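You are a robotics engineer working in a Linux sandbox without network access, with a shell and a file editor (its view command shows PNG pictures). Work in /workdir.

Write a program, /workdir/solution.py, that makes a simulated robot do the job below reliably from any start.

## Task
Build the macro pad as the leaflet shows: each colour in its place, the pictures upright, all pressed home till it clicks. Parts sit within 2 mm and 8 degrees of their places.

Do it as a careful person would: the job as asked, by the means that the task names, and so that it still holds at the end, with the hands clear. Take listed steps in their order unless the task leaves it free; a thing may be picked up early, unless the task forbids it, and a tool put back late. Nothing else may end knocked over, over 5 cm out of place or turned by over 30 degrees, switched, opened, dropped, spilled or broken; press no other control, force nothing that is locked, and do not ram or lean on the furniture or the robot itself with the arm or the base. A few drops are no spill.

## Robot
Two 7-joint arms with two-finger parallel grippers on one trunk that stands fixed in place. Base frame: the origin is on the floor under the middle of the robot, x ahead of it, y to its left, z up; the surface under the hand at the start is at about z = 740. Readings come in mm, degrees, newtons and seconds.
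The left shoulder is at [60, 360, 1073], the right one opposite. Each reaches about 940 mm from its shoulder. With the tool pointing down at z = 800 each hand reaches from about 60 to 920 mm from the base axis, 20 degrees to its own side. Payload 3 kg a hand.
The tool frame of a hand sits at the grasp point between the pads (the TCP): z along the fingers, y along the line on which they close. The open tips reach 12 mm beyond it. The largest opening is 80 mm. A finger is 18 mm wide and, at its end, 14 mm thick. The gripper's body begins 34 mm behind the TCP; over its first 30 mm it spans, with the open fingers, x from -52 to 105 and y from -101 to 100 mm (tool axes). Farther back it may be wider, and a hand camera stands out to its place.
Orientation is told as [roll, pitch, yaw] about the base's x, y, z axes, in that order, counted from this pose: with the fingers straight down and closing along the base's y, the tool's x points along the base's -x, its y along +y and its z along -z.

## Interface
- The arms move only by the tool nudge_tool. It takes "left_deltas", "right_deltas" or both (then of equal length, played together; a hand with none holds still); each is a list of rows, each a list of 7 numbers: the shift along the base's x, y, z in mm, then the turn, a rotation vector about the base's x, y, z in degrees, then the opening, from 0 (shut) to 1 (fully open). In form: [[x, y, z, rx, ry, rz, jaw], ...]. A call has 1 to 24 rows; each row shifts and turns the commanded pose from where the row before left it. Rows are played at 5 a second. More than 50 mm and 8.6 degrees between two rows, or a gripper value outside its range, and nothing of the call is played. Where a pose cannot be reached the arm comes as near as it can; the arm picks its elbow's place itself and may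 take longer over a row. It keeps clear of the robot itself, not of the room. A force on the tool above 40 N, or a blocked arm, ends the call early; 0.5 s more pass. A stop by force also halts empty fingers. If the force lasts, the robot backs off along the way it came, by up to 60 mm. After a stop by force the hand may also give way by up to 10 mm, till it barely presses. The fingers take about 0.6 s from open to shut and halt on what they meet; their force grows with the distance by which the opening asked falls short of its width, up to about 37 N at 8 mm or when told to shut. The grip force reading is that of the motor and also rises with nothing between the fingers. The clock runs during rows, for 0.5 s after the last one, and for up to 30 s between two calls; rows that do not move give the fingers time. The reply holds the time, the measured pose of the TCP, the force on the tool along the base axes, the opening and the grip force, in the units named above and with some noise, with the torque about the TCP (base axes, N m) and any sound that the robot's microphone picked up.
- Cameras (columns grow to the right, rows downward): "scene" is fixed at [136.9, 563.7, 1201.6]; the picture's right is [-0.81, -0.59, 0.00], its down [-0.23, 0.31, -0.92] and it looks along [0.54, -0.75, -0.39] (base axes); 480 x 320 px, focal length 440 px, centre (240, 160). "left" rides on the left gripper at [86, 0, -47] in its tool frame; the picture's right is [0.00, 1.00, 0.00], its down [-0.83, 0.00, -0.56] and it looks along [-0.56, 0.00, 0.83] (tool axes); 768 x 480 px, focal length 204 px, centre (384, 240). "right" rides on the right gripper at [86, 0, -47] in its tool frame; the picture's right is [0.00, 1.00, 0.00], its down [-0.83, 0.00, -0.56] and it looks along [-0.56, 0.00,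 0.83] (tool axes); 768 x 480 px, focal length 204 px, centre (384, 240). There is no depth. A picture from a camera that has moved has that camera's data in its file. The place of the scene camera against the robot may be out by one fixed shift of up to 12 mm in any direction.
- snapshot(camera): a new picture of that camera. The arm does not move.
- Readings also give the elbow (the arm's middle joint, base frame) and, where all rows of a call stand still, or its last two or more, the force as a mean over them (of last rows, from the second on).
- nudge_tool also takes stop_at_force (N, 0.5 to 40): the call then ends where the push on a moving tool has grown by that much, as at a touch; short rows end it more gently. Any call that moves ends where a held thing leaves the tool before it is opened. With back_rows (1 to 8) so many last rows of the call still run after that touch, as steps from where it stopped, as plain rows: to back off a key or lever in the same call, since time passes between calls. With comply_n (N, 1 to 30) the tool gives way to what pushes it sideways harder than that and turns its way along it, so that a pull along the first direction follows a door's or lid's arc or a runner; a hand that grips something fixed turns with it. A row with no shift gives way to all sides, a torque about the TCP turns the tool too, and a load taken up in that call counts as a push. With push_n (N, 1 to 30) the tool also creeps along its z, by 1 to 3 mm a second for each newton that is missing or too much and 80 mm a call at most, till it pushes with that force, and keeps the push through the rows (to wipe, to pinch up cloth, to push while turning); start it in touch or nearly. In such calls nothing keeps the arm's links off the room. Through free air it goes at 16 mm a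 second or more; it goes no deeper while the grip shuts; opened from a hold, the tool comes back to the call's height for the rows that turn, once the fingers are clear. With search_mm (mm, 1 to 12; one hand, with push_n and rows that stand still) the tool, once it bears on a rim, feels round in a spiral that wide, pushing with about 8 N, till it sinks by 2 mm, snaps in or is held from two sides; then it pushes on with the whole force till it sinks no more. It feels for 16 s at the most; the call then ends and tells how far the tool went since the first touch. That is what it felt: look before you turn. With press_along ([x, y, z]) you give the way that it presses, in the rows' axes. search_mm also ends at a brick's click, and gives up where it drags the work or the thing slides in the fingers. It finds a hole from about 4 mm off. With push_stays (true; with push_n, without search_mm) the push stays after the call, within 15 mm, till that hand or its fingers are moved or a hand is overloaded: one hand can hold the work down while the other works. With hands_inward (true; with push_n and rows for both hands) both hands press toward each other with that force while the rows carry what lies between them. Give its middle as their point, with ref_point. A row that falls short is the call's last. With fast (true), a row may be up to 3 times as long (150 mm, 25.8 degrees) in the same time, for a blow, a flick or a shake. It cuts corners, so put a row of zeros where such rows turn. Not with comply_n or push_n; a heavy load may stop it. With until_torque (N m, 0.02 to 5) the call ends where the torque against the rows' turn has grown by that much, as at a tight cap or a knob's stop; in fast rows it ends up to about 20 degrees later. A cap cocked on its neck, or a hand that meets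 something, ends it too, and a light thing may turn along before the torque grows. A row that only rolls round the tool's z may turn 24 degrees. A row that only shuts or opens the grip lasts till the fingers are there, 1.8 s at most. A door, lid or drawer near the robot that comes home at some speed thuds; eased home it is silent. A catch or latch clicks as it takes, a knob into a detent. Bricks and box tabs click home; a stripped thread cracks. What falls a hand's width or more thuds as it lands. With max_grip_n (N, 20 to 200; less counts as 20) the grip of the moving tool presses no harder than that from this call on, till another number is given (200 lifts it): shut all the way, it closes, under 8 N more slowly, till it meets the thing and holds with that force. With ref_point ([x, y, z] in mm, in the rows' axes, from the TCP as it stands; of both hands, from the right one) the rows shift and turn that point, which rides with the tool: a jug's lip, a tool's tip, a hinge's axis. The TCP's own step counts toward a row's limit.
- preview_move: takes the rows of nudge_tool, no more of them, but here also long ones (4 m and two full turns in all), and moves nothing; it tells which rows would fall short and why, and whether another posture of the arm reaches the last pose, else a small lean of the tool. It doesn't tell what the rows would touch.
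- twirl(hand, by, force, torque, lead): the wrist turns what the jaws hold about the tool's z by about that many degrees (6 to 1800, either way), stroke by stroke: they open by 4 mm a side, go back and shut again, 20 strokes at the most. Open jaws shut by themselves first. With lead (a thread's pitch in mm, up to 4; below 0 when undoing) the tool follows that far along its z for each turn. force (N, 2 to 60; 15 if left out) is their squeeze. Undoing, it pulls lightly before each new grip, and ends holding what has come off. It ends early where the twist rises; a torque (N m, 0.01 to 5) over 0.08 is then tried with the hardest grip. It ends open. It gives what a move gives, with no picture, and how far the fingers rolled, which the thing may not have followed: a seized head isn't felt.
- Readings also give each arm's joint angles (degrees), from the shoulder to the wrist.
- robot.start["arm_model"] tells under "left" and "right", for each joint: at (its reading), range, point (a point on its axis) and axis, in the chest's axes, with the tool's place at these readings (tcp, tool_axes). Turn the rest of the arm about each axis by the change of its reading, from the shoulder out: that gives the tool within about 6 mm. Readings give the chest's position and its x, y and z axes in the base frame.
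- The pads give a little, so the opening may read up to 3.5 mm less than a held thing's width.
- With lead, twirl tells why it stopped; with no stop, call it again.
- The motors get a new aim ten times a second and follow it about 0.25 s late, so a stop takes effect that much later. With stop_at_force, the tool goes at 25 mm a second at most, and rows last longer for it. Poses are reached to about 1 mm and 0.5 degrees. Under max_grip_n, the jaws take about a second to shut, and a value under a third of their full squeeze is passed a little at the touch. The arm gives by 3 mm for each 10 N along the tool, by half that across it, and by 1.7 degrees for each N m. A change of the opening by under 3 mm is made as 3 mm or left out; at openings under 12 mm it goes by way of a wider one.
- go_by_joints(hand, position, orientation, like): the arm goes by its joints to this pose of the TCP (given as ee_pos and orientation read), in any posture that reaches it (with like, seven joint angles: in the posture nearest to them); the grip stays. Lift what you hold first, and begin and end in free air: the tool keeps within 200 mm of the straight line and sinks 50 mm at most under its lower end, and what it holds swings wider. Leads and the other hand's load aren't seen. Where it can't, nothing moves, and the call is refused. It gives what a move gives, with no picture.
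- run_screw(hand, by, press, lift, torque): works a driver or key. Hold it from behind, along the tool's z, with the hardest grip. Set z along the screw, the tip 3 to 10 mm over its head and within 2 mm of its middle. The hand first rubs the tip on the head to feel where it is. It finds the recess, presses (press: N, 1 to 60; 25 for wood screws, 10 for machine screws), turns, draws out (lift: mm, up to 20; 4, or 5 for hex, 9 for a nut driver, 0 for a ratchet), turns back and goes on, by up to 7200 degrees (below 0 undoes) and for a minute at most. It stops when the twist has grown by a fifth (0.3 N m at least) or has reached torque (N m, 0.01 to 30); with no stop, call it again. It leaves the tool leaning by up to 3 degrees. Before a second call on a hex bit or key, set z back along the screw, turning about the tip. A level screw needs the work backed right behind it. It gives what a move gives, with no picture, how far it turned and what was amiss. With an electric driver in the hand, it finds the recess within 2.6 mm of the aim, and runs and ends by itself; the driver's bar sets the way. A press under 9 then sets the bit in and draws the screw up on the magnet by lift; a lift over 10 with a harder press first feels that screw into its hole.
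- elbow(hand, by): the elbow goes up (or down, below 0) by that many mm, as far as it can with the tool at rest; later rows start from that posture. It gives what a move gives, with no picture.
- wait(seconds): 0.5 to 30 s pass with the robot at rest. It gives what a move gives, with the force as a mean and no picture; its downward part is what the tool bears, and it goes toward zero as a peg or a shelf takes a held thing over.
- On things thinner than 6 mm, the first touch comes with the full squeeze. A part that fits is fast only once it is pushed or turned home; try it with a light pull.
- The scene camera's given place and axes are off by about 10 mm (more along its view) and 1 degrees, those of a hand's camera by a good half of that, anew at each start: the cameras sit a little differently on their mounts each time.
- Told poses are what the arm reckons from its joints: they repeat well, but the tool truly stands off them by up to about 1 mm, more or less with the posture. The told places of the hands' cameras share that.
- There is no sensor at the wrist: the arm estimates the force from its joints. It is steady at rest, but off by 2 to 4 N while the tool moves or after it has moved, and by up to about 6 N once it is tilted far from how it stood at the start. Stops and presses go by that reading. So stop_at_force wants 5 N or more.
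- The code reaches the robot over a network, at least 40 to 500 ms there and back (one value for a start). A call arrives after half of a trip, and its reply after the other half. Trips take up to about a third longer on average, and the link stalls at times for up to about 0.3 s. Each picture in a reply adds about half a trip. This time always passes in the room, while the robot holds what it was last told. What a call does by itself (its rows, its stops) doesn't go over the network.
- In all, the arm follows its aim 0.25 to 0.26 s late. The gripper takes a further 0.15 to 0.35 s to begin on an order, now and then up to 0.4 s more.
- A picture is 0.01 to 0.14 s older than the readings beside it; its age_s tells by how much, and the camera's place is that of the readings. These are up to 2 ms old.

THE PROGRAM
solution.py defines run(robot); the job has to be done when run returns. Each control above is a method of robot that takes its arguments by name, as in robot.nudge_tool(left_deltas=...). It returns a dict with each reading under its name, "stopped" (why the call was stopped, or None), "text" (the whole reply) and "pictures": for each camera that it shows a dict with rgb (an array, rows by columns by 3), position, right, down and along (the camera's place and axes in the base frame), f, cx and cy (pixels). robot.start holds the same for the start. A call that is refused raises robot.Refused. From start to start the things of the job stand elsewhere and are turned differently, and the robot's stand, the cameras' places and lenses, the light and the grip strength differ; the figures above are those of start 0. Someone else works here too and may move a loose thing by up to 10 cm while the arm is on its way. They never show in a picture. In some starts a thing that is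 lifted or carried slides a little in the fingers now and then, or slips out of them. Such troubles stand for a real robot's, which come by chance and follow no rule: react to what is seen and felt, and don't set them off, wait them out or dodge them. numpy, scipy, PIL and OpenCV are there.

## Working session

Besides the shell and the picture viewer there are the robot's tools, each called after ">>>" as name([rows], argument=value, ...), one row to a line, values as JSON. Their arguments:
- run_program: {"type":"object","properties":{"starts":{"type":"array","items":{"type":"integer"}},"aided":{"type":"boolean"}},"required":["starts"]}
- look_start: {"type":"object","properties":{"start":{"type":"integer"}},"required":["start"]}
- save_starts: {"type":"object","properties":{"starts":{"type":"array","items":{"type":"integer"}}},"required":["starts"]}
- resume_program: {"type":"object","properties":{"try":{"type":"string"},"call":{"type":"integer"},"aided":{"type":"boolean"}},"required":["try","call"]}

Start 0 reads:
time: 0.0
left_ee_pos: [535.7, 246.6, 1065.8]
left_orientation: [0.0, 0.0, 0.1]
left_contact_force: [0.0, 0.0, 0.0]
left_ft_torque: [0.0, 0.0, 0.0]
left_gripper_width: 79.9
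left_finger_force: 0.2
left_joint angles: [7.2, -9.6, 6.1, 130.3, 1.2, 59.2, 12.6]
left_elbow: [87.1, 348.1, 1398.0]
right_ee_pos: [539.4, -286.6, 1078.9]
right_orientation: [0.0, 0.0, 0.0]
right_contact_force: [0.0, 0.0, 0.0]
right_ft_torque: [0.0, 0.0, 0.0]
right_gripper_width: 79.9
right_finger_force: 0.1
right_joint angles: [4.7, -11.0, 3.8, 129.9, 0.8, 61.1, 8.0]
right_elbow: [80.0, -352.9, 1399.1]
chest position: [-0.1, -0.1, 1073.1]
chest axes: [[1.0, 0.0004, 0.0], [-0.0004, 1.0, 0.0], [0.0, 0.0, 1.0]]
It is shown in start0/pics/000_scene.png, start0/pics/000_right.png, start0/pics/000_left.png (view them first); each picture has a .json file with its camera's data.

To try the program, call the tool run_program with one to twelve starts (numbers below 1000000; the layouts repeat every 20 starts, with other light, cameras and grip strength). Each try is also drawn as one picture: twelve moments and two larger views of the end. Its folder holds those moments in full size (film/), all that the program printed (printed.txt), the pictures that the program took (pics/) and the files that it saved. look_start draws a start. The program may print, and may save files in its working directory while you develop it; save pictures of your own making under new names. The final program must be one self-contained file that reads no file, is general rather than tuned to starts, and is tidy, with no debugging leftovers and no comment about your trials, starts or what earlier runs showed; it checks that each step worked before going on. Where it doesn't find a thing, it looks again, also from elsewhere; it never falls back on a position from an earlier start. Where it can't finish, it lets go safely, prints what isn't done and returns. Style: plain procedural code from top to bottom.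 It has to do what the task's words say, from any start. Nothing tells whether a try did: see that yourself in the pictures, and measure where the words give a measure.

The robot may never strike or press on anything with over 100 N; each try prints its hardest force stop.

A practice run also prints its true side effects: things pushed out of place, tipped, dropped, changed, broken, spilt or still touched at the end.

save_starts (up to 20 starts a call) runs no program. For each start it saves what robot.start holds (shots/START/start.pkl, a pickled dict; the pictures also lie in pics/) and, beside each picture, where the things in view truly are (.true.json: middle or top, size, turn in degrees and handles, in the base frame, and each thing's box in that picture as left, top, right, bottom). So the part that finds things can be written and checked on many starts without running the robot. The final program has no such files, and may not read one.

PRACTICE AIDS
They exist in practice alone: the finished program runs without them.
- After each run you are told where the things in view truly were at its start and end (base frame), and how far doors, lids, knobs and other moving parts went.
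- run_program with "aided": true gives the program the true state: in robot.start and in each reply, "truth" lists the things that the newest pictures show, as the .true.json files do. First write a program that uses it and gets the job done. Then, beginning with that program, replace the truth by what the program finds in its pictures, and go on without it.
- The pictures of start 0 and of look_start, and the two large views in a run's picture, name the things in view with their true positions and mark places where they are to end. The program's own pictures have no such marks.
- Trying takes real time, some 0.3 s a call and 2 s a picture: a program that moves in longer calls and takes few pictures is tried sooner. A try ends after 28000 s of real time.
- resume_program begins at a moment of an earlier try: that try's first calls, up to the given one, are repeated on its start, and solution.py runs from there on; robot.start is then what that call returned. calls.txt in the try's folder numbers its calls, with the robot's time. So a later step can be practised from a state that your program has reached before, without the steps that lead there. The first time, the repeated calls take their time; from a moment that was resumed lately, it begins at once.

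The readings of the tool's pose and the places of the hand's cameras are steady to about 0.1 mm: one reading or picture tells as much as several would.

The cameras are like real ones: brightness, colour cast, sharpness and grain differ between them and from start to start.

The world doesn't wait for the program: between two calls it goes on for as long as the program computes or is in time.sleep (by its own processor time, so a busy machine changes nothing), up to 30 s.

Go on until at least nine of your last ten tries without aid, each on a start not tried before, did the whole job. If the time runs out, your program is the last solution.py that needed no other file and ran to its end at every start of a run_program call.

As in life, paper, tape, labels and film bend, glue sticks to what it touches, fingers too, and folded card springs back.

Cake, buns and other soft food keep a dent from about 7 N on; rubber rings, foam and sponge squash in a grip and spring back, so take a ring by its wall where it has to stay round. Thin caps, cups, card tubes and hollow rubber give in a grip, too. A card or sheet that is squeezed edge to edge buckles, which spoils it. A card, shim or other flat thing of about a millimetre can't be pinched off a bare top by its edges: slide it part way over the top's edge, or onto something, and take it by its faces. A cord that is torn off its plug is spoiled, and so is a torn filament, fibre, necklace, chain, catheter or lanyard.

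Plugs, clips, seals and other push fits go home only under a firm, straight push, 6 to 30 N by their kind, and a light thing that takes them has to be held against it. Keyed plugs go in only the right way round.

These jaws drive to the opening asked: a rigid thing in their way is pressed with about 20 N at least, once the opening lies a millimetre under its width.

```bash
cd /workdir; ls -laR . | head -50; cat start0/pics/*.json
```

```text
.:
total 16
drwxr-xr-x  4 agent agent 4096 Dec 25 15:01 .
drwxr-xr-x 22 root  root  4096 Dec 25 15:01 ..
drwxr-xr-x  2 agent agent 4096 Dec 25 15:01 pics
drwxr-xr-x  3 agent agent 4096 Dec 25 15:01 start0

./pics:
total 8
drwxr-xr-x 2 agent agent 4096 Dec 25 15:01 .
drwxr-xr-x 4 agent agent 4096 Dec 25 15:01 ..

./start0:
total 12
drwxr-xr-x 3 agent agent 4096 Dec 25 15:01 .
drwxr-xr-x 4 agent agent 4096 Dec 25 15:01 ..
drwxr-xr-x 2 agent agent 4096 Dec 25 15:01 pics

./start0/pics:
total 1260
drwxr-xr-x 2 agent agent   4096 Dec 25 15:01 .
drwxr-xr-x 3 agent agent   4096 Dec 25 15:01 ..
-rw-r--r-- 1 agent agent    193 Jan  1  1970 000_left.json
-rw-r--r-- 1 agent agent 527026 Jan  1  1970 000_left.png
-rw-r--r-- 1 agent agent    192 Jan  1  1970 000_right.json
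-rw-r--r-- 1 agent agent 463420 Jan  1  1970 000_right.png
-rw-r--r-- 1 agent agent    197 Jan  1  1970 000_scene.json
-rw-r--r-- 1 agent agent 270815 Jan  1  1970 000_scene.png
{"position": [448.5, 245.6, 1113.0], "right": [0.0002, 1.0, 0.0003], "down": [0.8267, -0.0004, 0.5626], "along": [0.5626, 0.0002, -0.8267], "f": 203.7, "cx": 384.0, "cy": 240.0, "age_s": 0.025}{"position": [453.7, -287.1, 1125.9], "right": [0.0001, 1.0, 0.0005], "down": [0.827, -0.0003, 0.5622], "along": [0.5622, 0.0004, -0.827], "f": 203.7, "cx": 384.0, "cy": 240.0, "age_s": 0.016}{"position": [136.9, 563.7, 1201.6], "right": [-0.8102, -0.5861, 0.0], "down": [-0.2261, 0.3126, -0.9226], "along": [0.5408, -0.7475, -0.3858], "f": 439.6, "cx": 240.0, "cy": 160.0, "age_s": 0.015}
```

View /workdir/start0/pics/000_scene.png

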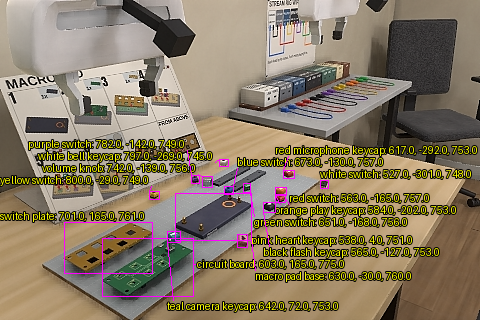

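View /workdir/start0/pics/000_right.png

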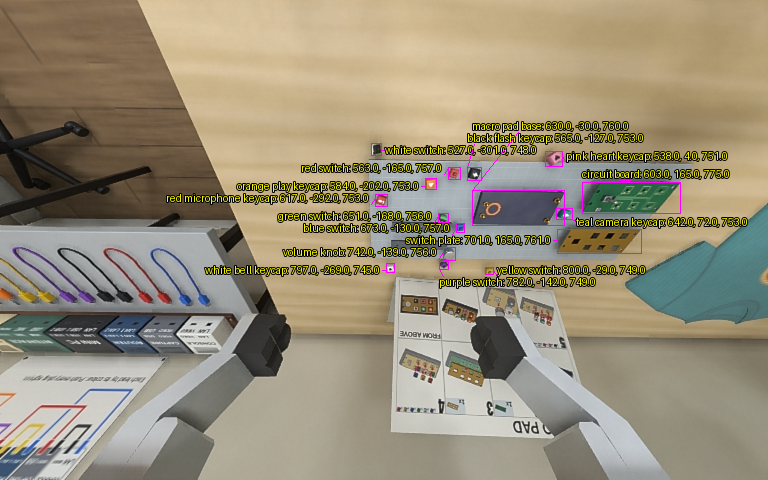

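View /workdir/start0/pics/000_left.png

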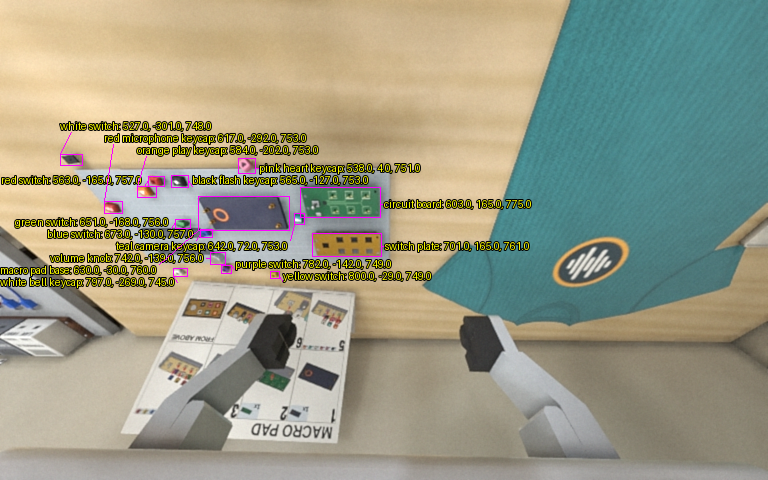

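>>> save_starts(starts=[0,1,2,3,4,5,6,7,8,9,10,11,12,13,14,15,16,17,18,19])

```text
shots/0: start.pkl, pics/000_scene.true.json, pics/000_right.true.json, pics/000_left.true.json
shots/1: start.pkl, pics/000_scene.true.json, pics/000_right.true.json, pics/000_left.true.json
shots/2: start.pkl, pics/000_scene.true.json, pics/000_right.true.json, pics/000_left.true.json
shots/3: start.pkl, pics/000_scene.true.json, pics/000_right.true.json, pics/000_left.true.json
shots/4: start.pkl, pics/000_scene.true.json, pics/000_right.true.json, pics/000_left.true.json
shots/5: start.pkl, pics/000_scene.true.json, pics/000_right.true.json, pics/000_left.true.json
shots/6: start.pkl, pics/000_scene.true.json, pics/000_right.true.json, pics/000_left.true.json
shots/7: start.pkl, pics/000_scene.true.json, pics/000_right.true.json, pics/000_left.true.json
shots/8: start.pkl, pics/000_scene.true.json, pics/000_right.true.json, pics/000_left.true.json
shots/9: start.pkl, pics/000_scene.true.json, pics/000_right.true.json, pics/000_left.true.json
shots/10: start.pkl, pics/000_scene.true.json, pics/000_right.true.json, pics/000_left.true.json
shots/11: start.pkl, pics/000_scene.true.json, pics/000_right.true.json, pics/000_left.true.json
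shots/12: start.pkl, pics/000_scene.true.json, pics/000_right.true.json, pics/000_left.true.json
shots/13: start.pkl, pics/000_scene.true.json, pics/000_right.true.json, pics/000_left.true.json
shots/14: start.pkl, pics/000_scene.true.json, pics/000_right.true.json, pics/000_left.true.json
shots/15: start.pkl, pics/000_scene.true.json, pics/000_right.true.json, pics/000_left.true.json
shots/16: start.pkl, pics/000_scene.true.json, pics/000_right.true.json, pics/000_left.true.json
shots/17: start.pkl, pics/000_scene.true.json, pics/000_right.true.json, pics/000_left.true.json
shots/18: start.pkl, pics/000_scene.true.json, pics/000_right.true.json, pics/000_left.true.json
shots/19: start.pkl, pics/000_scene.true.json, pics/000_right.true.json, pics/000_left.true.json
```

```bash
cd /workdir; ls -R shots | head -40; cat shots/0/pics/*right*.true.json; nproc; free -g; python3 -c "import cv2, scipy, numpy, PIL; print(cv2.__version__, scipy.__version__, numpy.__version__, PIL.__version__)"; python3 --version; pip list 2>/dev/null
```

```text
shots:
0
1
10
11
12
13
14
15
16
17
18
19
2
3
4
5
6
7
8
9

shots/0:
pics
start.pkl

shots/0/pics:
000_left.json
000_left.png
000_left.true.json
000_right.json
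000_right.png
000_right.true.json
000_scene.json
000_scene.png
000_scene.true.json

shots/1:
pics
start.pkl
{"time_s": 0.0, "things": [{"name": "circuit board", "centre": [603.0, 165.0, 775.0], "size": [140.0, 58.0, 26.0], "yaw": -90.0, "tilt": 0, "foot_top_z": [762.0, 788.0], "box": [582, 182, 680, 213]}, {"name": "switch plate", "centre": [701.0, 165.0, 761.0], "size": [140.0, 58.0, 5.0], "yaw": -90.0, "tilt": 0, "foot_top_z": [759.0, 763.0], "box": [557, 229, 641, 253]}, {"name": "volume knob", "centre": [742.0, -139.0, 756.0], "size": [23.0, 23.0, 17.0], "yaw": -19.0, "tilt": 0, "foot_top_z": [748.0, 765.0], "box": [443, 247, 455, 260]}, {"name": "red switch", "centre": [563.0, -165.0, 757.0], "size": [16.0, 16.0, 18.0], "yaw": 165.0, "tilt": 0, "foot_top_z": [748.0, 766.0], "box": [448, 167, 460, 179]}, {"name": "orange play keycap", "centre": [584.0, -202.0, 753.0], "size": [18.0, 18.0, 11.0], "yaw": 4.0, "tilt": 0, "foot_top_z": [748.0, 759.0], "box": [425, 178, 436, 189]}, {"name": "yellow switch", "centre": [800.0, -29.0, 749.0], "size": [16.0, 16.0, 18.0], "yaw": -85.0, "tilt": 0, "foot_top_z": [740.0, 758.0], "box": [485, 267, 493, 274]}, {"name": "teal camera keycap", "centre": [642.0, 72.0, 753.0], "size": [18.0, 18.0, 11.0], "yaw": 77.0, "tilt": 0, "foot_top_z": [748.0, 759.0], "box": [556, 208, 572, 219]}, {"name": "blue switch", "centre": [673.0, -130.0, 757.0], "size": [16.0, 16.0, 18.0], "yaw": -170.0, "tilt": 0, "foot_top_z": [748.0, 766.0], "box": [456, 223, 464, 232]}, {"name": "white bell keycap", "centre": [797.0, -269.0, 745.0], "size": [18.0, 18.0, 11.0], "yaw": 103.0, "tilt": 0, "foot_top_z": [740.0, 751.0], "box": [386, 263, 394, 272]}, {"name": "green switch", "centre": [651.0, -168.0, 756.0], "size": [16.0, 16.0, 18.0], "yaw": -110.0, "tilt":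 98, "foot_top_z": [747.0, 765.0], "box": [438, 213, 448, 222]}, {"name": "red microphone keycap", "centre": [617.0, -292.0, 753.0], "size": [18.0, 18.0, 11.0], "yaw": 161.0, "tilt": 0, "foot_top_z": [748.0, 759.0], "box": [375, 194, 387, 206]}, {"name": "white switch", "centre": [527.0, -301.0, 748.0], "size": [16.0, 16.0, 18.0], "yaw": -85.0, "tilt": 140, "foot_top_z": [736.0, 760.0], "box": [371, 143, 381, 155]}, {"name": "pink heart keycap", "centre": [538.0, 4.0, 751.0], "size": [18.0, 18.0, 11.0], "yaw": -56.0, "tilt": 27, "foot_top_z": [740.0, 761.0], "box": [545, 151, 562, 166]}, {"name": "purple switch", "centre": [782.0, -142.0, 749.0], "size": [16.0, 16.0, 18.0], "yaw": -37.0, "tilt": 0, "foot_top_z": [740.0, 758.0], "box": [439, 261, 448, 269]}, {"name": "black flash keycap", "centre": [565.0, -127.0, 753.0], "size": [18.0, 18.0, 11.0], "yaw": -10.0, "tilt": 0, "foot_top_z": [748.0, 759.0], "box": [467, 167, 481, 180]}, {"name": "macro pad base", "centre": [630.0, -30.0, 760.0], "size": [152.0, 70.0, 25.0], "yaw": -90.0, "tilt": 0, "foot_top_z": [748.0, 773.0], "box": [472, 190, 564, 225]}]}2
               total        used        free      shared  buff/cache   available
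Mem:               3           0           3           0           0           3
Swap:              0           0           0
4.12.0 1.16.1 2.3.5 12.3.0
Python 3.13.15
```

```bash
cd /workdir; cat > show_truth.py <<'E'
import json,glob,sys
for s in range(20):
    d={}
    for f in glob.glob(f'shots/{s}/pics/*.true.json'):
        for t in json.load(open(f))['things']: d[t['name']]=t
    print('== start',s,len(d))
    for n,t in sorted(d.items(), key=lambda kv: kv[0].split()[-1]+kv[0]):
        print('  %-28s'%n,[int(v) for v in t['centre']],t['size'],t['yaw'],t['tilt'],t['foot_top_z'], {k:v for k,v in t.items() if k not in('name','centre','size','yaw','tilt','foot_top_z','box')} or '')
E
python3 show_truth.py | head -180; python3 -c "
import pickle
d=pickle.load(open('shots/0/start.pkl','rb'))
for k,v in d.items():
    print(k, v if k!='pictures' else list(v))
"
```

```text
== start 0 16
  macro pad base               [630, -30, 760] [152.0, 70.0, 25.0] -90.0 0 [748.0, 773.0] 
  circuit board                [603, 165, 775] [140.0, 58.0, 26.0] -90.0 0 [762.0, 788.0] 
  black flash keycap           [565, -127, 753] [18.0, 18.0, 11.0] -10.0 0 [748.0, 759.0] 
  orange play keycap           [584, -202, 753] [18.0, 18.0, 11.0] 4.0 0 [748.0, 759.0] 
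  pink heart keycap            [538, 4, 751] [18.0, 18.0, 11.0] -56.0 27 [740.0, 761.0] 
  red microphone keycap        [617, -292, 753] [18.0, 18.0, 11.0] 161.0 0 [748.0, 759.0] 
  teal camera keycap           [642, 72, 753] [18.0, 18.0, 11.0] 77.0 0 [748.0, 759.0] 
  white bell keycap            [797, -269, 745] [18.0, 18.0, 11.0] 103.0 0 [740.0, 751.0] 
  volume knob                  [742, -139, 756] [23.0, 23.0, 17.0] -19.0 0 [748.0, 765.0] 
  switch plate                 [701, 165, 761] [140.0, 58.0, 5.0] -90.0 0 [759.0, 763.0] 
  blue switch                  [673, -130, 757] [16.0, 16.0, 18.0] -170.0 0 [748.0, 766.0] 
  green switch                 [651, -168, 756] [16.0, 16.0, 18.0] -110.0 98 [747.0, 765.0] 
  purple switch                [782, -142, 749] [16.0, 16.0, 18.0] -37.0 0 [740.0, 758.0] 
  red switch                   [563, -165, 757] [16.0, 16.0, 18.0] 165.0 0 [748.0, 766.0] 
  white switch                 [527, -301, 748] [16.0, 16.0, 18.0] -85.0 140 [736.0, 760.0] 
  yellow switch                [800, -29, 749] [16.0, 16.0, 18.0] -85.0 0 [740.0, 758.0] 
== start 1 16
  macro pad base               [680, 20, 760] [152.0, 70.0, 25.0] -90.0 0 [748.0, 773.0] 
  circuit board                [653, 215, 775] [140.0, 58.0, 26.0] -90.0 0 [762.0, 788.0] 
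  black flash keycap           [718, -239, 753] [18.0, 18.0, 11.0] 25.0 0 [748.0, 759.0] 
  orange play keycap           [610, -65, 753] [18.0, 18.0, 11.0] -117.0 0 [748.0, 759.0] 
  pink heart keycap            [575, -232, 745] [18.0, 18.0, 11.0] -104.0 0 [740.0, 751.0] 
  red microphone keycap        [822, -226, 751] [18.0, 18.0, 11.0] 58.0 27 [740.0, 761.0] 
  teal camera keycap           [610, -106, 753] [18.0, 18.0, 11.0] 148.0 0 [748.0, 759.0] 
  white bell keycap            [577, -149, 745] [18.0, 18.0, 11.0] 62.0 0 [740.0, 751.0] 
  volume knob                  [827, -80, 748] [23.0, 23.0, 17.0] 77.0 0 [740.0, 757.0] 
  switch plate                 [751, 215, 761] [140.0, 58.0, 5.0] -90.0 0 [759.0, 763.0] 
  blue switch                  [580, -21, 749] [16.0, 16.0, 18.0] -92.0 0 [740.0, 758.0] 
  green switch                 [686, -77, 757] [16.0, 16.0, 18.0] 94.0 0 [748.0, 766.0] 
  purple switch                [752, -190, 756] [16.0, 16.0, 18.0] -61.0 98 [747.0, 765.0] 
  red switch                   [686, -114, 757] [16.0, 16.0, 18.0] 61.0 0 [748.0, 766.0] 
  white switch                 [775, -233, 757] [16.0, 16.0, 18.0] -16.0 0 [748.0, 766.0] 
  yellow switch                [758, -32, 757] [16.0, 16.0, 18.0] 68.0 0 [748.0, 766.0] 
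== start 2 16
  macro pad base               [680, -80, 760] [152.0, 70.0, 25.0] -90.0 0 [748.0, 773.0] 
  circuit board                [653, 115, 775] [140.0, 58.0, 26.0] -90.0 0 [762.0, 788.0] 
  black flash keycap           [601, -310, 753] [18.0, 18.0, 11.0] 26.0 0 [748.0, 759.0] 
  orange play keycap           [601, -169, 753] [18.0, 18.0, 11.0] 111.0 0 [748.0, 759.0] 
  pink heart keycap            [612, -48, 753] [18.0, 18.0, 11.0] -1.0 0 [748.0, 759.0] 
  red microphone keycap        [764, -343, 753] [18.0, 18.0, 11.0] -49.0 0 [748.0, 759.0] 
  teal camera keycap           [598, 101, 753] [18.0, 18.0, 11.0] -26.0 0 [748.0, 759.0] 
  white bell keycap            [643, -316, 753] [18.0, 18.0, 11.0] -76.0 0 [748.0, 759.0] 
  volume knob                  [831, 133, 751] [23.0, 23.0, 17.0] 94.0 85 [735.0, 767.0] 
  switch plate                 [751, 115, 761] [140.0, 58.0, 5.0] -90.0 0 [759.0, 763.0] 
  blue switch                  [645, -188, 757] [16.0, 16.0, 18.0] 13.0 0 [748.0, 766.0] 
  green switch                 [688, -326, 757] [16.0, 16.0, 18.0] 129.0 0 [748.0, 766.0] 
  purple switch                [847, -217, 749] [16.0, 16.0, 18.0] 13.0 0 [740.0, 758.0] 
  red switch                   [681, -204, 757] [16.0, 16.0, 18.0] -34.0 0 [748.0, 766.0] 
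  white switch                 [602, -83, 757] [16.0, 16.0, 18.0] -36.0 0 [748.0, 766.0] 
  yellow switch                [834, -36, 749] [16.0, 16.0, 18.0] 46.0 0 [740.0, 758.0] 
== start 3 16
  macro pad base               [680, 20, 760] [152.0, 70.0, 25.0] -90.0 0 [748.0, 773.0] 
  circuit board                [653, 215, 775] [140.0, 58.0, 26.0] -90.0 0 [762.0, 788.0] 
  black flash keycap           [607, -159, 753] [18.0, 18.0, 11.0] 88.0 0 [748.0, 759.0] 
  orange play keycap           [576, 45, 745] [18.0, 18.0, 11.0] -29.0 0 [740.0, 751.0] 
  pink heart keycap            [626, -88, 753] [18.0, 18.0, 11.0] 104.0 0 [748.0, 759.0] 
  red microphone keycap        [809, -237, 753] [18.0, 18.0, 11.0] 18.0 0 [748.0, 759.0] 
  teal camera keycap           [619, 26, 753] [18.0, 18.0, 11.0] -128.0 0 [748.0, 759.0] 
  white bell keycap            [598, -213, 753] [18.0, 18.0, 11.0] 23.0 0 [748.0, 759.0] 
  volume knob                  [826, -98, 748] [23.0, 23.0, 17.0] -111.0 0 [740.0, 757.0] 
  switch plate                 [751, 215, 761] [140.0, 58.0, 5.0] -90.0 0 [759.0, 763.0] 
  blue switch                  [646, 119, 757] [16.0, 16.0, 18.0] -9.0 0 [748.0, 766.0] 
  green switch                 [679, -180, 757] [16.0, 16.0, 18.0] 158.0 0 [748.0, 766.0] 
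  purple switch                [742, 122, 757] [16.0, 16.0, 18.0] 40.0 0 [748.0, 766.0] 
  red switch                   [723, -234, 756] [16.0, 16.0, 18.0] -63.0 98 [747.0, 765.0] 
  white switch                 [579, -64, 749] [16.0, 16.0, 18.0] -17.0 0 [740.0, 758.0] 
  yellow switch                [774, -61, 757] [16.0, 16.0, 18.0] 113.0 0 [748.0, 766.0] 
== start 4 16
  macro pad base               [580, 20, 760] [152.0, 70.0, 25.0] -90.0 0 [748.0, 773.0] 
  circuit board                [553, 215, 775] [140.0, 58.0, 26.0] -90.0 0 [762.0, 788.0] 
  black flash keycap           [651, -220, 753] [18.0, 18.0, 11.0] 169.0 0 [748.0, 759.0] 
  orange play keycap           [476, -112, 745] [18.0, 18.0, 11.0] 136.0 0 [740.0, 751.0] 
  pink heart keycap            [509, 52, 753] [18.0, 18.0, 11.0] -100.0 0 [748.0, 759.0] 
  red microphone keycap        [498, -20, 753] [18.0, 18.0, 11.0] 166.0 0 [748.0, 759.0] 
  teal camera keycap           [477, -203, 745] [18.0, 18.0, 11.0] 88.0 0 [740.0, 751.0] 
  white bell keycap            [573, -121, 753] [18.0, 18.0, 11.0] 56.0 0 [748.0, 759.0] 
  volume knob                  [706, 80, 756] [23.0, 23.0, 17.0] 35.0 0 [748.0, 765.0] 
  switch plate                 [651, 215, 761] [140.0, 58.0, 5.0] -90.0 0 [759.0, 763.0] 
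  blue switch                  [480, 181, 749] [16.0, 16.0, 18.0] -157.0 0 [740.0, 758.0] 
  green switch                 [710, -207, 757] [16.0, 16.0, 18.0] 116.0 0 [748.0, 766.0] 
  purple switch                [675, -15, 757] [16.0, 16.0, 18.0] 75.0 0 [748.0, 766.0] 
  red switch                   [569, -240, 757] [16.0, 16.0, 18.0] 169.0 0 [748.0, 766.0] 
  white switch                 [512, -209, 757] [16.0, 16.0, 18.0] -164.0 0 [748.0, 766.0] 
  yellow switch                [739, -19, 748] [16.0, 16.0, 18.0] 3.0 140 [736.0, 760.0] 
== start 5 16
  macro pad base               [580, 20, 760] [152.0, 70.0, 25.0] -90.0 0 [748.0, 773.0] 
  circuit board                [553, 215, 775] [140.0, 58.0, 26.0] -90.0 0 [762.0, 788.0] 
  black flash keycap           [589, -212, 753] [18.0, 18.0, 11.0] 102.0 0 [748.0, 759.0] 
  orange play keycap           [512, 85, 753] [18.0, 18.0, 11.0] 12.0 0 [748.0, 759.0] 
  pink heart keycap            [744, -233, 745] [18.0, 18.0, 11.0] 84.0 0 [740.0, 751.0] 
  red microphone keycap        [550, -111, 753] [18.0, 18.0, 11.0] 64.0 0 [748.0, 759.0] 
  teal camera keycap           [478, 166, 745] [18.0, 18.0, 11.0] 74.0 0 [740.0, 751.0] 
  white bell keycap            [552, -232, 753] [18.0, 18.0, 11.0] 0.0 0 [748.0, 759.0] 
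  volume knob                  [705, -16, 756] [23.0, 23.0, 17.0] 124.0 0 [748.0, 765.0] 
  switch plate                 [651, 215, 761] [140.0, 58.0, 5.0] -90.0 0 [759.0, 763.0] 
  blue switch                  [513, 33, 757] [16.0, 16.0, 18.0] -10.0 0 [748.0, 766.0] 
  green switch                 [511, -62, 757] [16.0, 16.0, 18.0] 92.0 0 [748.0, 766.0] 
  purple switch                [755, -123, 748] [16.0, 16.0, 18.0] 118.0 98 [739.0, 757.0] 
  red switch                   [479, -101, 749] [16.0, 16.0, 18.0] 4.0 0 [740.0, 758.0] 
  white switch                 [707, -227, 757] [16.0, 16.0, 18.0] -155.0 0 [748.0, 766.0] 
  yellow switch                [679, 108, 757] [16.0, 16.0, 18.0] 135.0 0 [748.0, 766.0] 
== start 6 16
  macro pad base               [630, -30, 760] [152.0, 70.0, 25.0] -90.0 0 [748.0, 773.0] 
  circuit board                [603, 165, 775] [140.0, 58.0, 26.0] -90.0 0 [762.0, 788.0] 
  black flash keycap           [649, 123, 753] [18.0, 18.0, 11.0] 5.0 0 [748.0, 759.0] 
  orange play keycap           [664, -292, 753] [18.0, 18.0, 11.0] 46.0 0 [748.0, 759.0] 
  pink heart keycap            [580, -288, 753] [18.0, 18.0, 11.0] -157.0 0 [748.0, 759.0] 
  red microphone keycap        [528, 58, 745] [18.0, 18.0, 11.0] -42.0 0 [740.0, 751.0] 
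  teal camera keycap           [552, -4, 753] [18.0, 18.0, 11.0] -137.0 0 [748.0, 759.0] 
  white bell keycap            [559, -99, 753] [18.0, 18.0, 11.0] 71.0 0 [748.0, 759.0] 
  volume knob                  [796, -53, 748] [23.0, 23.0, 17.0] 143.0 0 [740.0, 757.0] 
  switch plate                 [701, 165, 761] [140.0, 58.0, 5.0] -90.0 0 [759.0, 763.0] 
  blue switch                  [566, -56, 757] [16.0, 16.0, 18.0] -27.0 0 [748.0, 766.0] 
  green switch                 [531, -146, 749] [16.0, 16.0, 18.0] 24.0 0 [740.0, 758.0] 
  purple switch                [717, -105, 757] [16.0, 16.0, 18.0] -37.0 0 [748.0, 766.0] 
  red switch                   [804, -274, 749] [16.0, 16.0, 18.0] -112.0 0 [740.0, 758.0] 
  white switch                 [530, -247, 748] [16.0, 16.0, 18.0] 149.0 31 [736.0, 760.0] 
  yellow switch                [781, -121, 748] [16.0, 16.0, 18.0] -79.0 98 [739.0, 757.0] 
== start 7 16
  macro pad base               [580, -80, 760] [152.0, 70.0, 25.0] -90.0 0 [748.0, 773.0] 
  circuit board                [553, 115, 775] [140.0, 58.0, 26.0] -90.0 0 [762.0, 788.0] 
  black flash keycap           [484, -84, 745] [18.0, 18.0, 11.0] -81.0 0 [740.0, 751.0] 
  orange play keycap           [529, -267, 753] [18.0, 18.0, 11.0] 116.0 0 [748.0, 759.0] 
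  pink heart keycap            [496, 63, 753] [18.0, 18.0, 11.0] 2.0 0 [748.0, 759.0] 
  red microphone keycap        [598, 40, 753] [18.0, 18.0, 11.0] 87.0 0 [748.0, 759.0] 
  teal camera keycap           [475, -295, 745] [18.0, 18.0, 11.0] 174.0 0 [740.0, 751.0] 
  white bell keycap            [470, -118, 745] [18.0, 18.0, 11.0] -4.0 180 [740.0, 751.0] 
  volume knob                  [710, -234, 756] [23.0, 23.0, 17.0] -99.0 0 [748.0, 765.0] 
  switch plate                 [651, 115, 761] [140.0, 58.0, 5.0] -90.0 0 [759.0, 763.0] 
  blue switch                  [706, -336, 757] [16.0, 16.0, 18.0] 102.0 0 [748.0, 766.0] 
  green switch                 [563, -337, 757] [16.0, 16.0, 18.0] 9.0 0 [748.0, 766.0] 
  purple switch                [675, -183, 756] [16.0, 16.0, 18.0] 106.0 31 [744.0, 768.0] 
  red switch                   [485, -193, 749] [16.0, 16.0, 18.0] -10.0 0 [740.0, 758.0] 
  white switch                 [745, -329, 749] [16.0, 16.0, 18.0] -166.0 0 [740.0, 758.0] 
  yellow switch                [748, -187, 749] [16.0, 16.0, 18.0] 24.0 0 [740.0, 758.0] 
== start 8 16
  macro pad base               [580, 20, 760] [152.0, 70.0, 25.0] -90.0 0 [748.0, 773.0] 
  circuit board                [553, 215, 775] [140.0, 58.0, 26.0] -90.0 0 [762.0, 788.0] 
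  black flash keycap           [543, -164, 753] [18.0, 18.0, 11.0] -47.0 0 [748.0, 759.0] 
  orange play keycap           [634, -240, 753] [18.0, 18.0, 11.0] -109.0 0 [748.0, 759.0] 
  pink heart keycap            [484, 51, 745] [18.0, 18.0, 11.0] -176.0 0 [740.0, 751.0] 
  red microphone keycap        [528, -244, 753] [18.0, 18.0, 11.0] 87.0 0 [748.0, 759.0] 
  teal camera keycap           [527, -110, 753] [18.0, 18.0, 11.0] -180.0 0 [748.0, 759.0] 
  white bell keycap            [701, -215, 753] [18.0, 18.0, 11.0] -30.0 0 [748.0, 759.0] 
  volume knob                  [652, 97, 756] [23.0, 23.0, 17.0] -74.0 0 [748.0, 765.0] 
  switch plate                 [651, 215, 761] [140.0, 58.0, 5.0] -90.0 0 [759.0, 763.0] 
  blue switch                  [479, -25, 748] [16.0, 16.0, 18.0] 174.0 98 [739.0, 757.0] 
  green switch                 [475, -193, 749] [16.0, 16.0, 18.0] -64.0 0 [740.0, 758.0] 
  purple switch                [738, 97, 749] [16.0, 16.0, 18.0] 9.0 0 [740.0, 758.0] 
  red switch                   [595, -82, 757] [16.0, 16.0, 18.0] -20.0 0 [748.0, 766.0] 
  white switch                 [586, -144, 757] [16.0, 16.0, 18.0] 176.0 0 [748.0, 766.0] 
  yellow switch                [733, -92, 749] [16.0, 16.0, 18.0] -101.0 0 [740.0, 758.0] 
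== start 9 16
  macro pad base               [580, -30, 760] [152.0, 70.0, 25.0] -90.0 0 [748.0, 773.0] 
  circuit board                [553, 165, 775] [140.0, 58.0, 26.0] -90.0 0 [762.0, 788.0] 
  black flash keycap           [488, -120, 750] [18.0, 18.0, 11.0] -95.0 40 [740.0, 760.0] 
  orange play keycap           [585, -183, 753] [18.0, 18.0, 11.0] 130.0 0 [748.0, 759.0] 
  pink heart keycap            [482, -170, 749] [18.0, 18.0, 11.0] -111.0 19 [740.0, 759.0] 
  red microphone keycap        [491, 55, 752] [18.0, 18.0, 11.0] 119.0 36 [740.0, 764.0] 
  teal camera keycap           [490, -259, 751] [18.0, 18.0, 11.0] 69.0 32 [740.0, 762.0] 
  white bell keycap            [502, -14, 753] [18.0, 18.0, 11.0] -168.0 0 [748.0, 759.0] 
  volume knob                  [682, 52, 756] [23.0, 23.0, 17.0] 118.0 0 [748.0, 765.0] 
  switch plate                 [651, 165, 761] [140.0, 58.0, 5.0] -90.0 0 [759.0, 763.0] 
  blue switch                  [502, -59, 757] [16.0, 16.0, 18.0] 59.0 0 [748.0, 766.0] 
  green switch                 [537, -266, 757] [16.0, 16.0, 18.0] 94.0 0 [748.0, 766.0] 
  purple switch                [748, -24, 749] [16.0, 16.0, 18.0] -16.0 0 [740.0, 758.0] 
  red switch                   [621, -181, 763] [16.0, 16.0, 18.0] -54.0 0 [754.0, 772.0] 
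  white switch                 [564, -219, 757] [16.0, 16.0, 18.0] 112.0 0 [748.0, 766.0] 
  yellow switch                [747, -135, 749] [16.0, 16.0, 18.0] 107.0 0 [740.0, 758.0] 
== start 10 16
  macro pad base               [630, -80, 760] [152.0, 70.0, 25.0] -90.0 0 [748.0, 773.0] 
  circuit board                [603, 115, 775] [140.0, 58.0, 26.0] -90.0 0 [762.0, 788.0] 
  black flash keycap           [564, -158, 753] [18.0, 18.0, 11.0] 32.0 0 [748.0, 759.0] 
  orange play keycap           [529, -156, 745] [18.0, 18.0, 11.0] 3.0 0 [740.0, 751.0] 
  pink heart keycap            [645, -245, 753] [18.0, 18.0, 11.0] -178.0 0 [748.0, 759.0] 
  red microphone keycap        [705, -338, 753] [18.0, 18.0, 11.0] 113.0 0 [748.0, 759.0] 
  teal camera keycap           [562, 9, 753] [18.0, 18.0, 11.0] 176.0 0 [748.0, 759.0] 
  white bell keycap            [607, -210, 753] [18.0, 18.0, 11.0] -96.0 0 [748.0, 759.0] 
  volume knob                  [751, -141, 756] [23.0, 23.0, 17.0] 31.0 0 [748.0, 765.0] 
stopped None
text time: 0.0
left_ee_pos: [535.7, 246.6, 1065.8]
left_orientation: [0.0, 0.0, 0.1]
left_contact_force: [0.0, 0.0, 0.0]
left_ft_torque: [0.0, 0.0, 0.0]
left_gripper_width: 79.9
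left_finger_force: 0.2
left_joint angles: [7.2, -9.6, 6.1, 130.3, 1.2, 59.2, 12.6]
left_elbow: [87.1, 348.1, 1398.0]
right_ee_pos: [539.4, -286.6, 1078.9]
right_orientation: [0.0, 0.0, 0.0]
right_contact_force: [0.0, 0.0, 0.0]
right_ft_torque: [0.0, 0.0, 0.0]
right_gripper_width: 79.9
right_finger_force: 0.1
right_joint angles: [4.7, -11.0, 3.8, 129.9, 0.8, 61.1, 8.0]
right_elbow: [80.0, -352.9, 1399.1]
chest position: [-0.1, -0.1, 1073.1]
chest axes: [[1.0, 0.0004, 0.0], [-0.0004, 1.0, 0.0], [0.0, 0.0, 1.0]]
time 0.0
left_ee_pos [535.7, 246.6, 1065.8]
left_orientation [0.0, 0.0, 0.1]
left_contact_force [0.0, 0.0, 0.0]
left_ft_torque [0.0, 0.0, 0.0]
left_gripper_width 79.9
left_finger_force 0.2
left_joint angles [7.2, -9.6, 6.1, 130.3, 1.2, 59.2, 12.6]
left_elbow [87.1, 348.1, 1398.0]
right_ee_pos [539.4, -286.6, 1078.9]
right_orientation [0.0, 0.0, 0.0]
right_contact_force [0.0, 0.0, 0.0]
right_ft_torque [0.0, 0.0, 0.0]
right_gripper_width 79.9
right_finger_force 0.1
right_joint angles [4.7, -11.0, 3.8, 129.9, 0.8, 61.1, 8.0]
right_elbow [80.0, -352.9, 1399.1]
chest position [-0.1, -0.1, 1073.1]
chest axes [[1.0, 0.0004, 0.0], [-0.0004, 1.0, 0.0], [0.0, 0.0, 1.0]]
pictures ['scene', 'right', 'left']
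arm_model {'left': {'at': [7.19, -9.58, 6.05, 130.28, 1.16, 59.24, 12.61], 'range': [[-164.0, 164.0], [-99.0, 99.0], [-164.0, 164.0], [6.0, 174.0], [-164.0, 164.0], [-33.0, 179.0], [-209.0, 119.0]], 'point': [[60.0, 360.0, 0.0], [60.0, 360.0, 0.0], [7.8, 366.6, 311.6], [87.0, 347.8, 325.2], [449.9, 265.3, 199.8], [449.9, 265.3, 199.8], [535.8, 246.1, 92.8]], 'axis': [[0.0, 0.0, -1.0], [0.1251, 0.9921, 0.0], [0.1652, -0.0208, -0.986], [0.2276, 0.9736, 0.0176], [-0.8389, 0.1869, 0.5113], [0.2175, 0.9761, 0.0002], [-0.0002, -0.0001, 1.0]], 'slides': [False, False, False, False, False, False, False], 'tcp': [535.8, 246.1, -7.2], 'tool_axes': [[-1.0, -0.0008, -0.0002], [-0.0008, 1.0, 0.0001], [0.0002, 0.0001, -1.0]]}, 'right': {'at': [4.73, -11.04, 3.77, 129.88, 0.83, 61.14, 8.01], 'range': [[-164.0, 164.0], [-99.0, 99.0], [-164.0, 164.0], [6.0, 174.0], [-164.0, 164.0], [-33.0, 179.0], [-209.0, 119.0]], 'point': [[60.0, -360.0, 0.0], [60.0, -360.0, 0.0], [-0.3, -365.0, 310.1], [79.7, -352.9, 325.9], [452.0, -299.2, 212.9], [452.0, -299.2, 212.9], [539.2, -286.8, 105.9]], 'axis': [[0.0, 0.0, 1.0], [-0.0825, 0.9966, 0.0], [-0.1909, -0.0158, 0.9815], [-0.1467, 0.9891, -0.0126], [0.8673, 0.1225, -0.4826], [-0.1397, 0.9902, 0.0001], [0.0001, 0.0002, -1.0]], 'slides': [False, False, False, False, False, False, False], 'tcp': [539.2, -286.8, 5.9], 'tool_axes': [[-1.0, -0.0004, -0.0001], [-0.0004, 1.0, 0.0002], [0.0001, 0.0002, -1.0]]}}Traceback (most recent call last):
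  File "/workdir/show_truth.py", line 8, in <module>
    print('  %-28s'%n,[int(v) for v in t['centre']],t['size'],t['yaw'],t['tilt'],t['foot_top_z'], {k:v for k,v in t.items() if k not in('name','centre','size','yaw','tilt','foot_top_z','box')} or '')
    ~~~~~^^^^^^^^^^^^^^^^^^^^^^^^^^^^^^^^^^^^^^^^^^^^^^^^^^^^^^^^^^^^^^^^^^^^^^^^^^^^^^^^^^^^^^^^^^^^^^^^^^^^^^^^^^^^^^^^^^^^^^^^^^^^^^^^^^^^^^^^^^^^^^^^^^^^^^^^^^^^^^^^^^^^^^^^^^^^^^^^^^^^^^^^^^^^^^
BrokenPipeError: [Errno 32] Broken pipe
```

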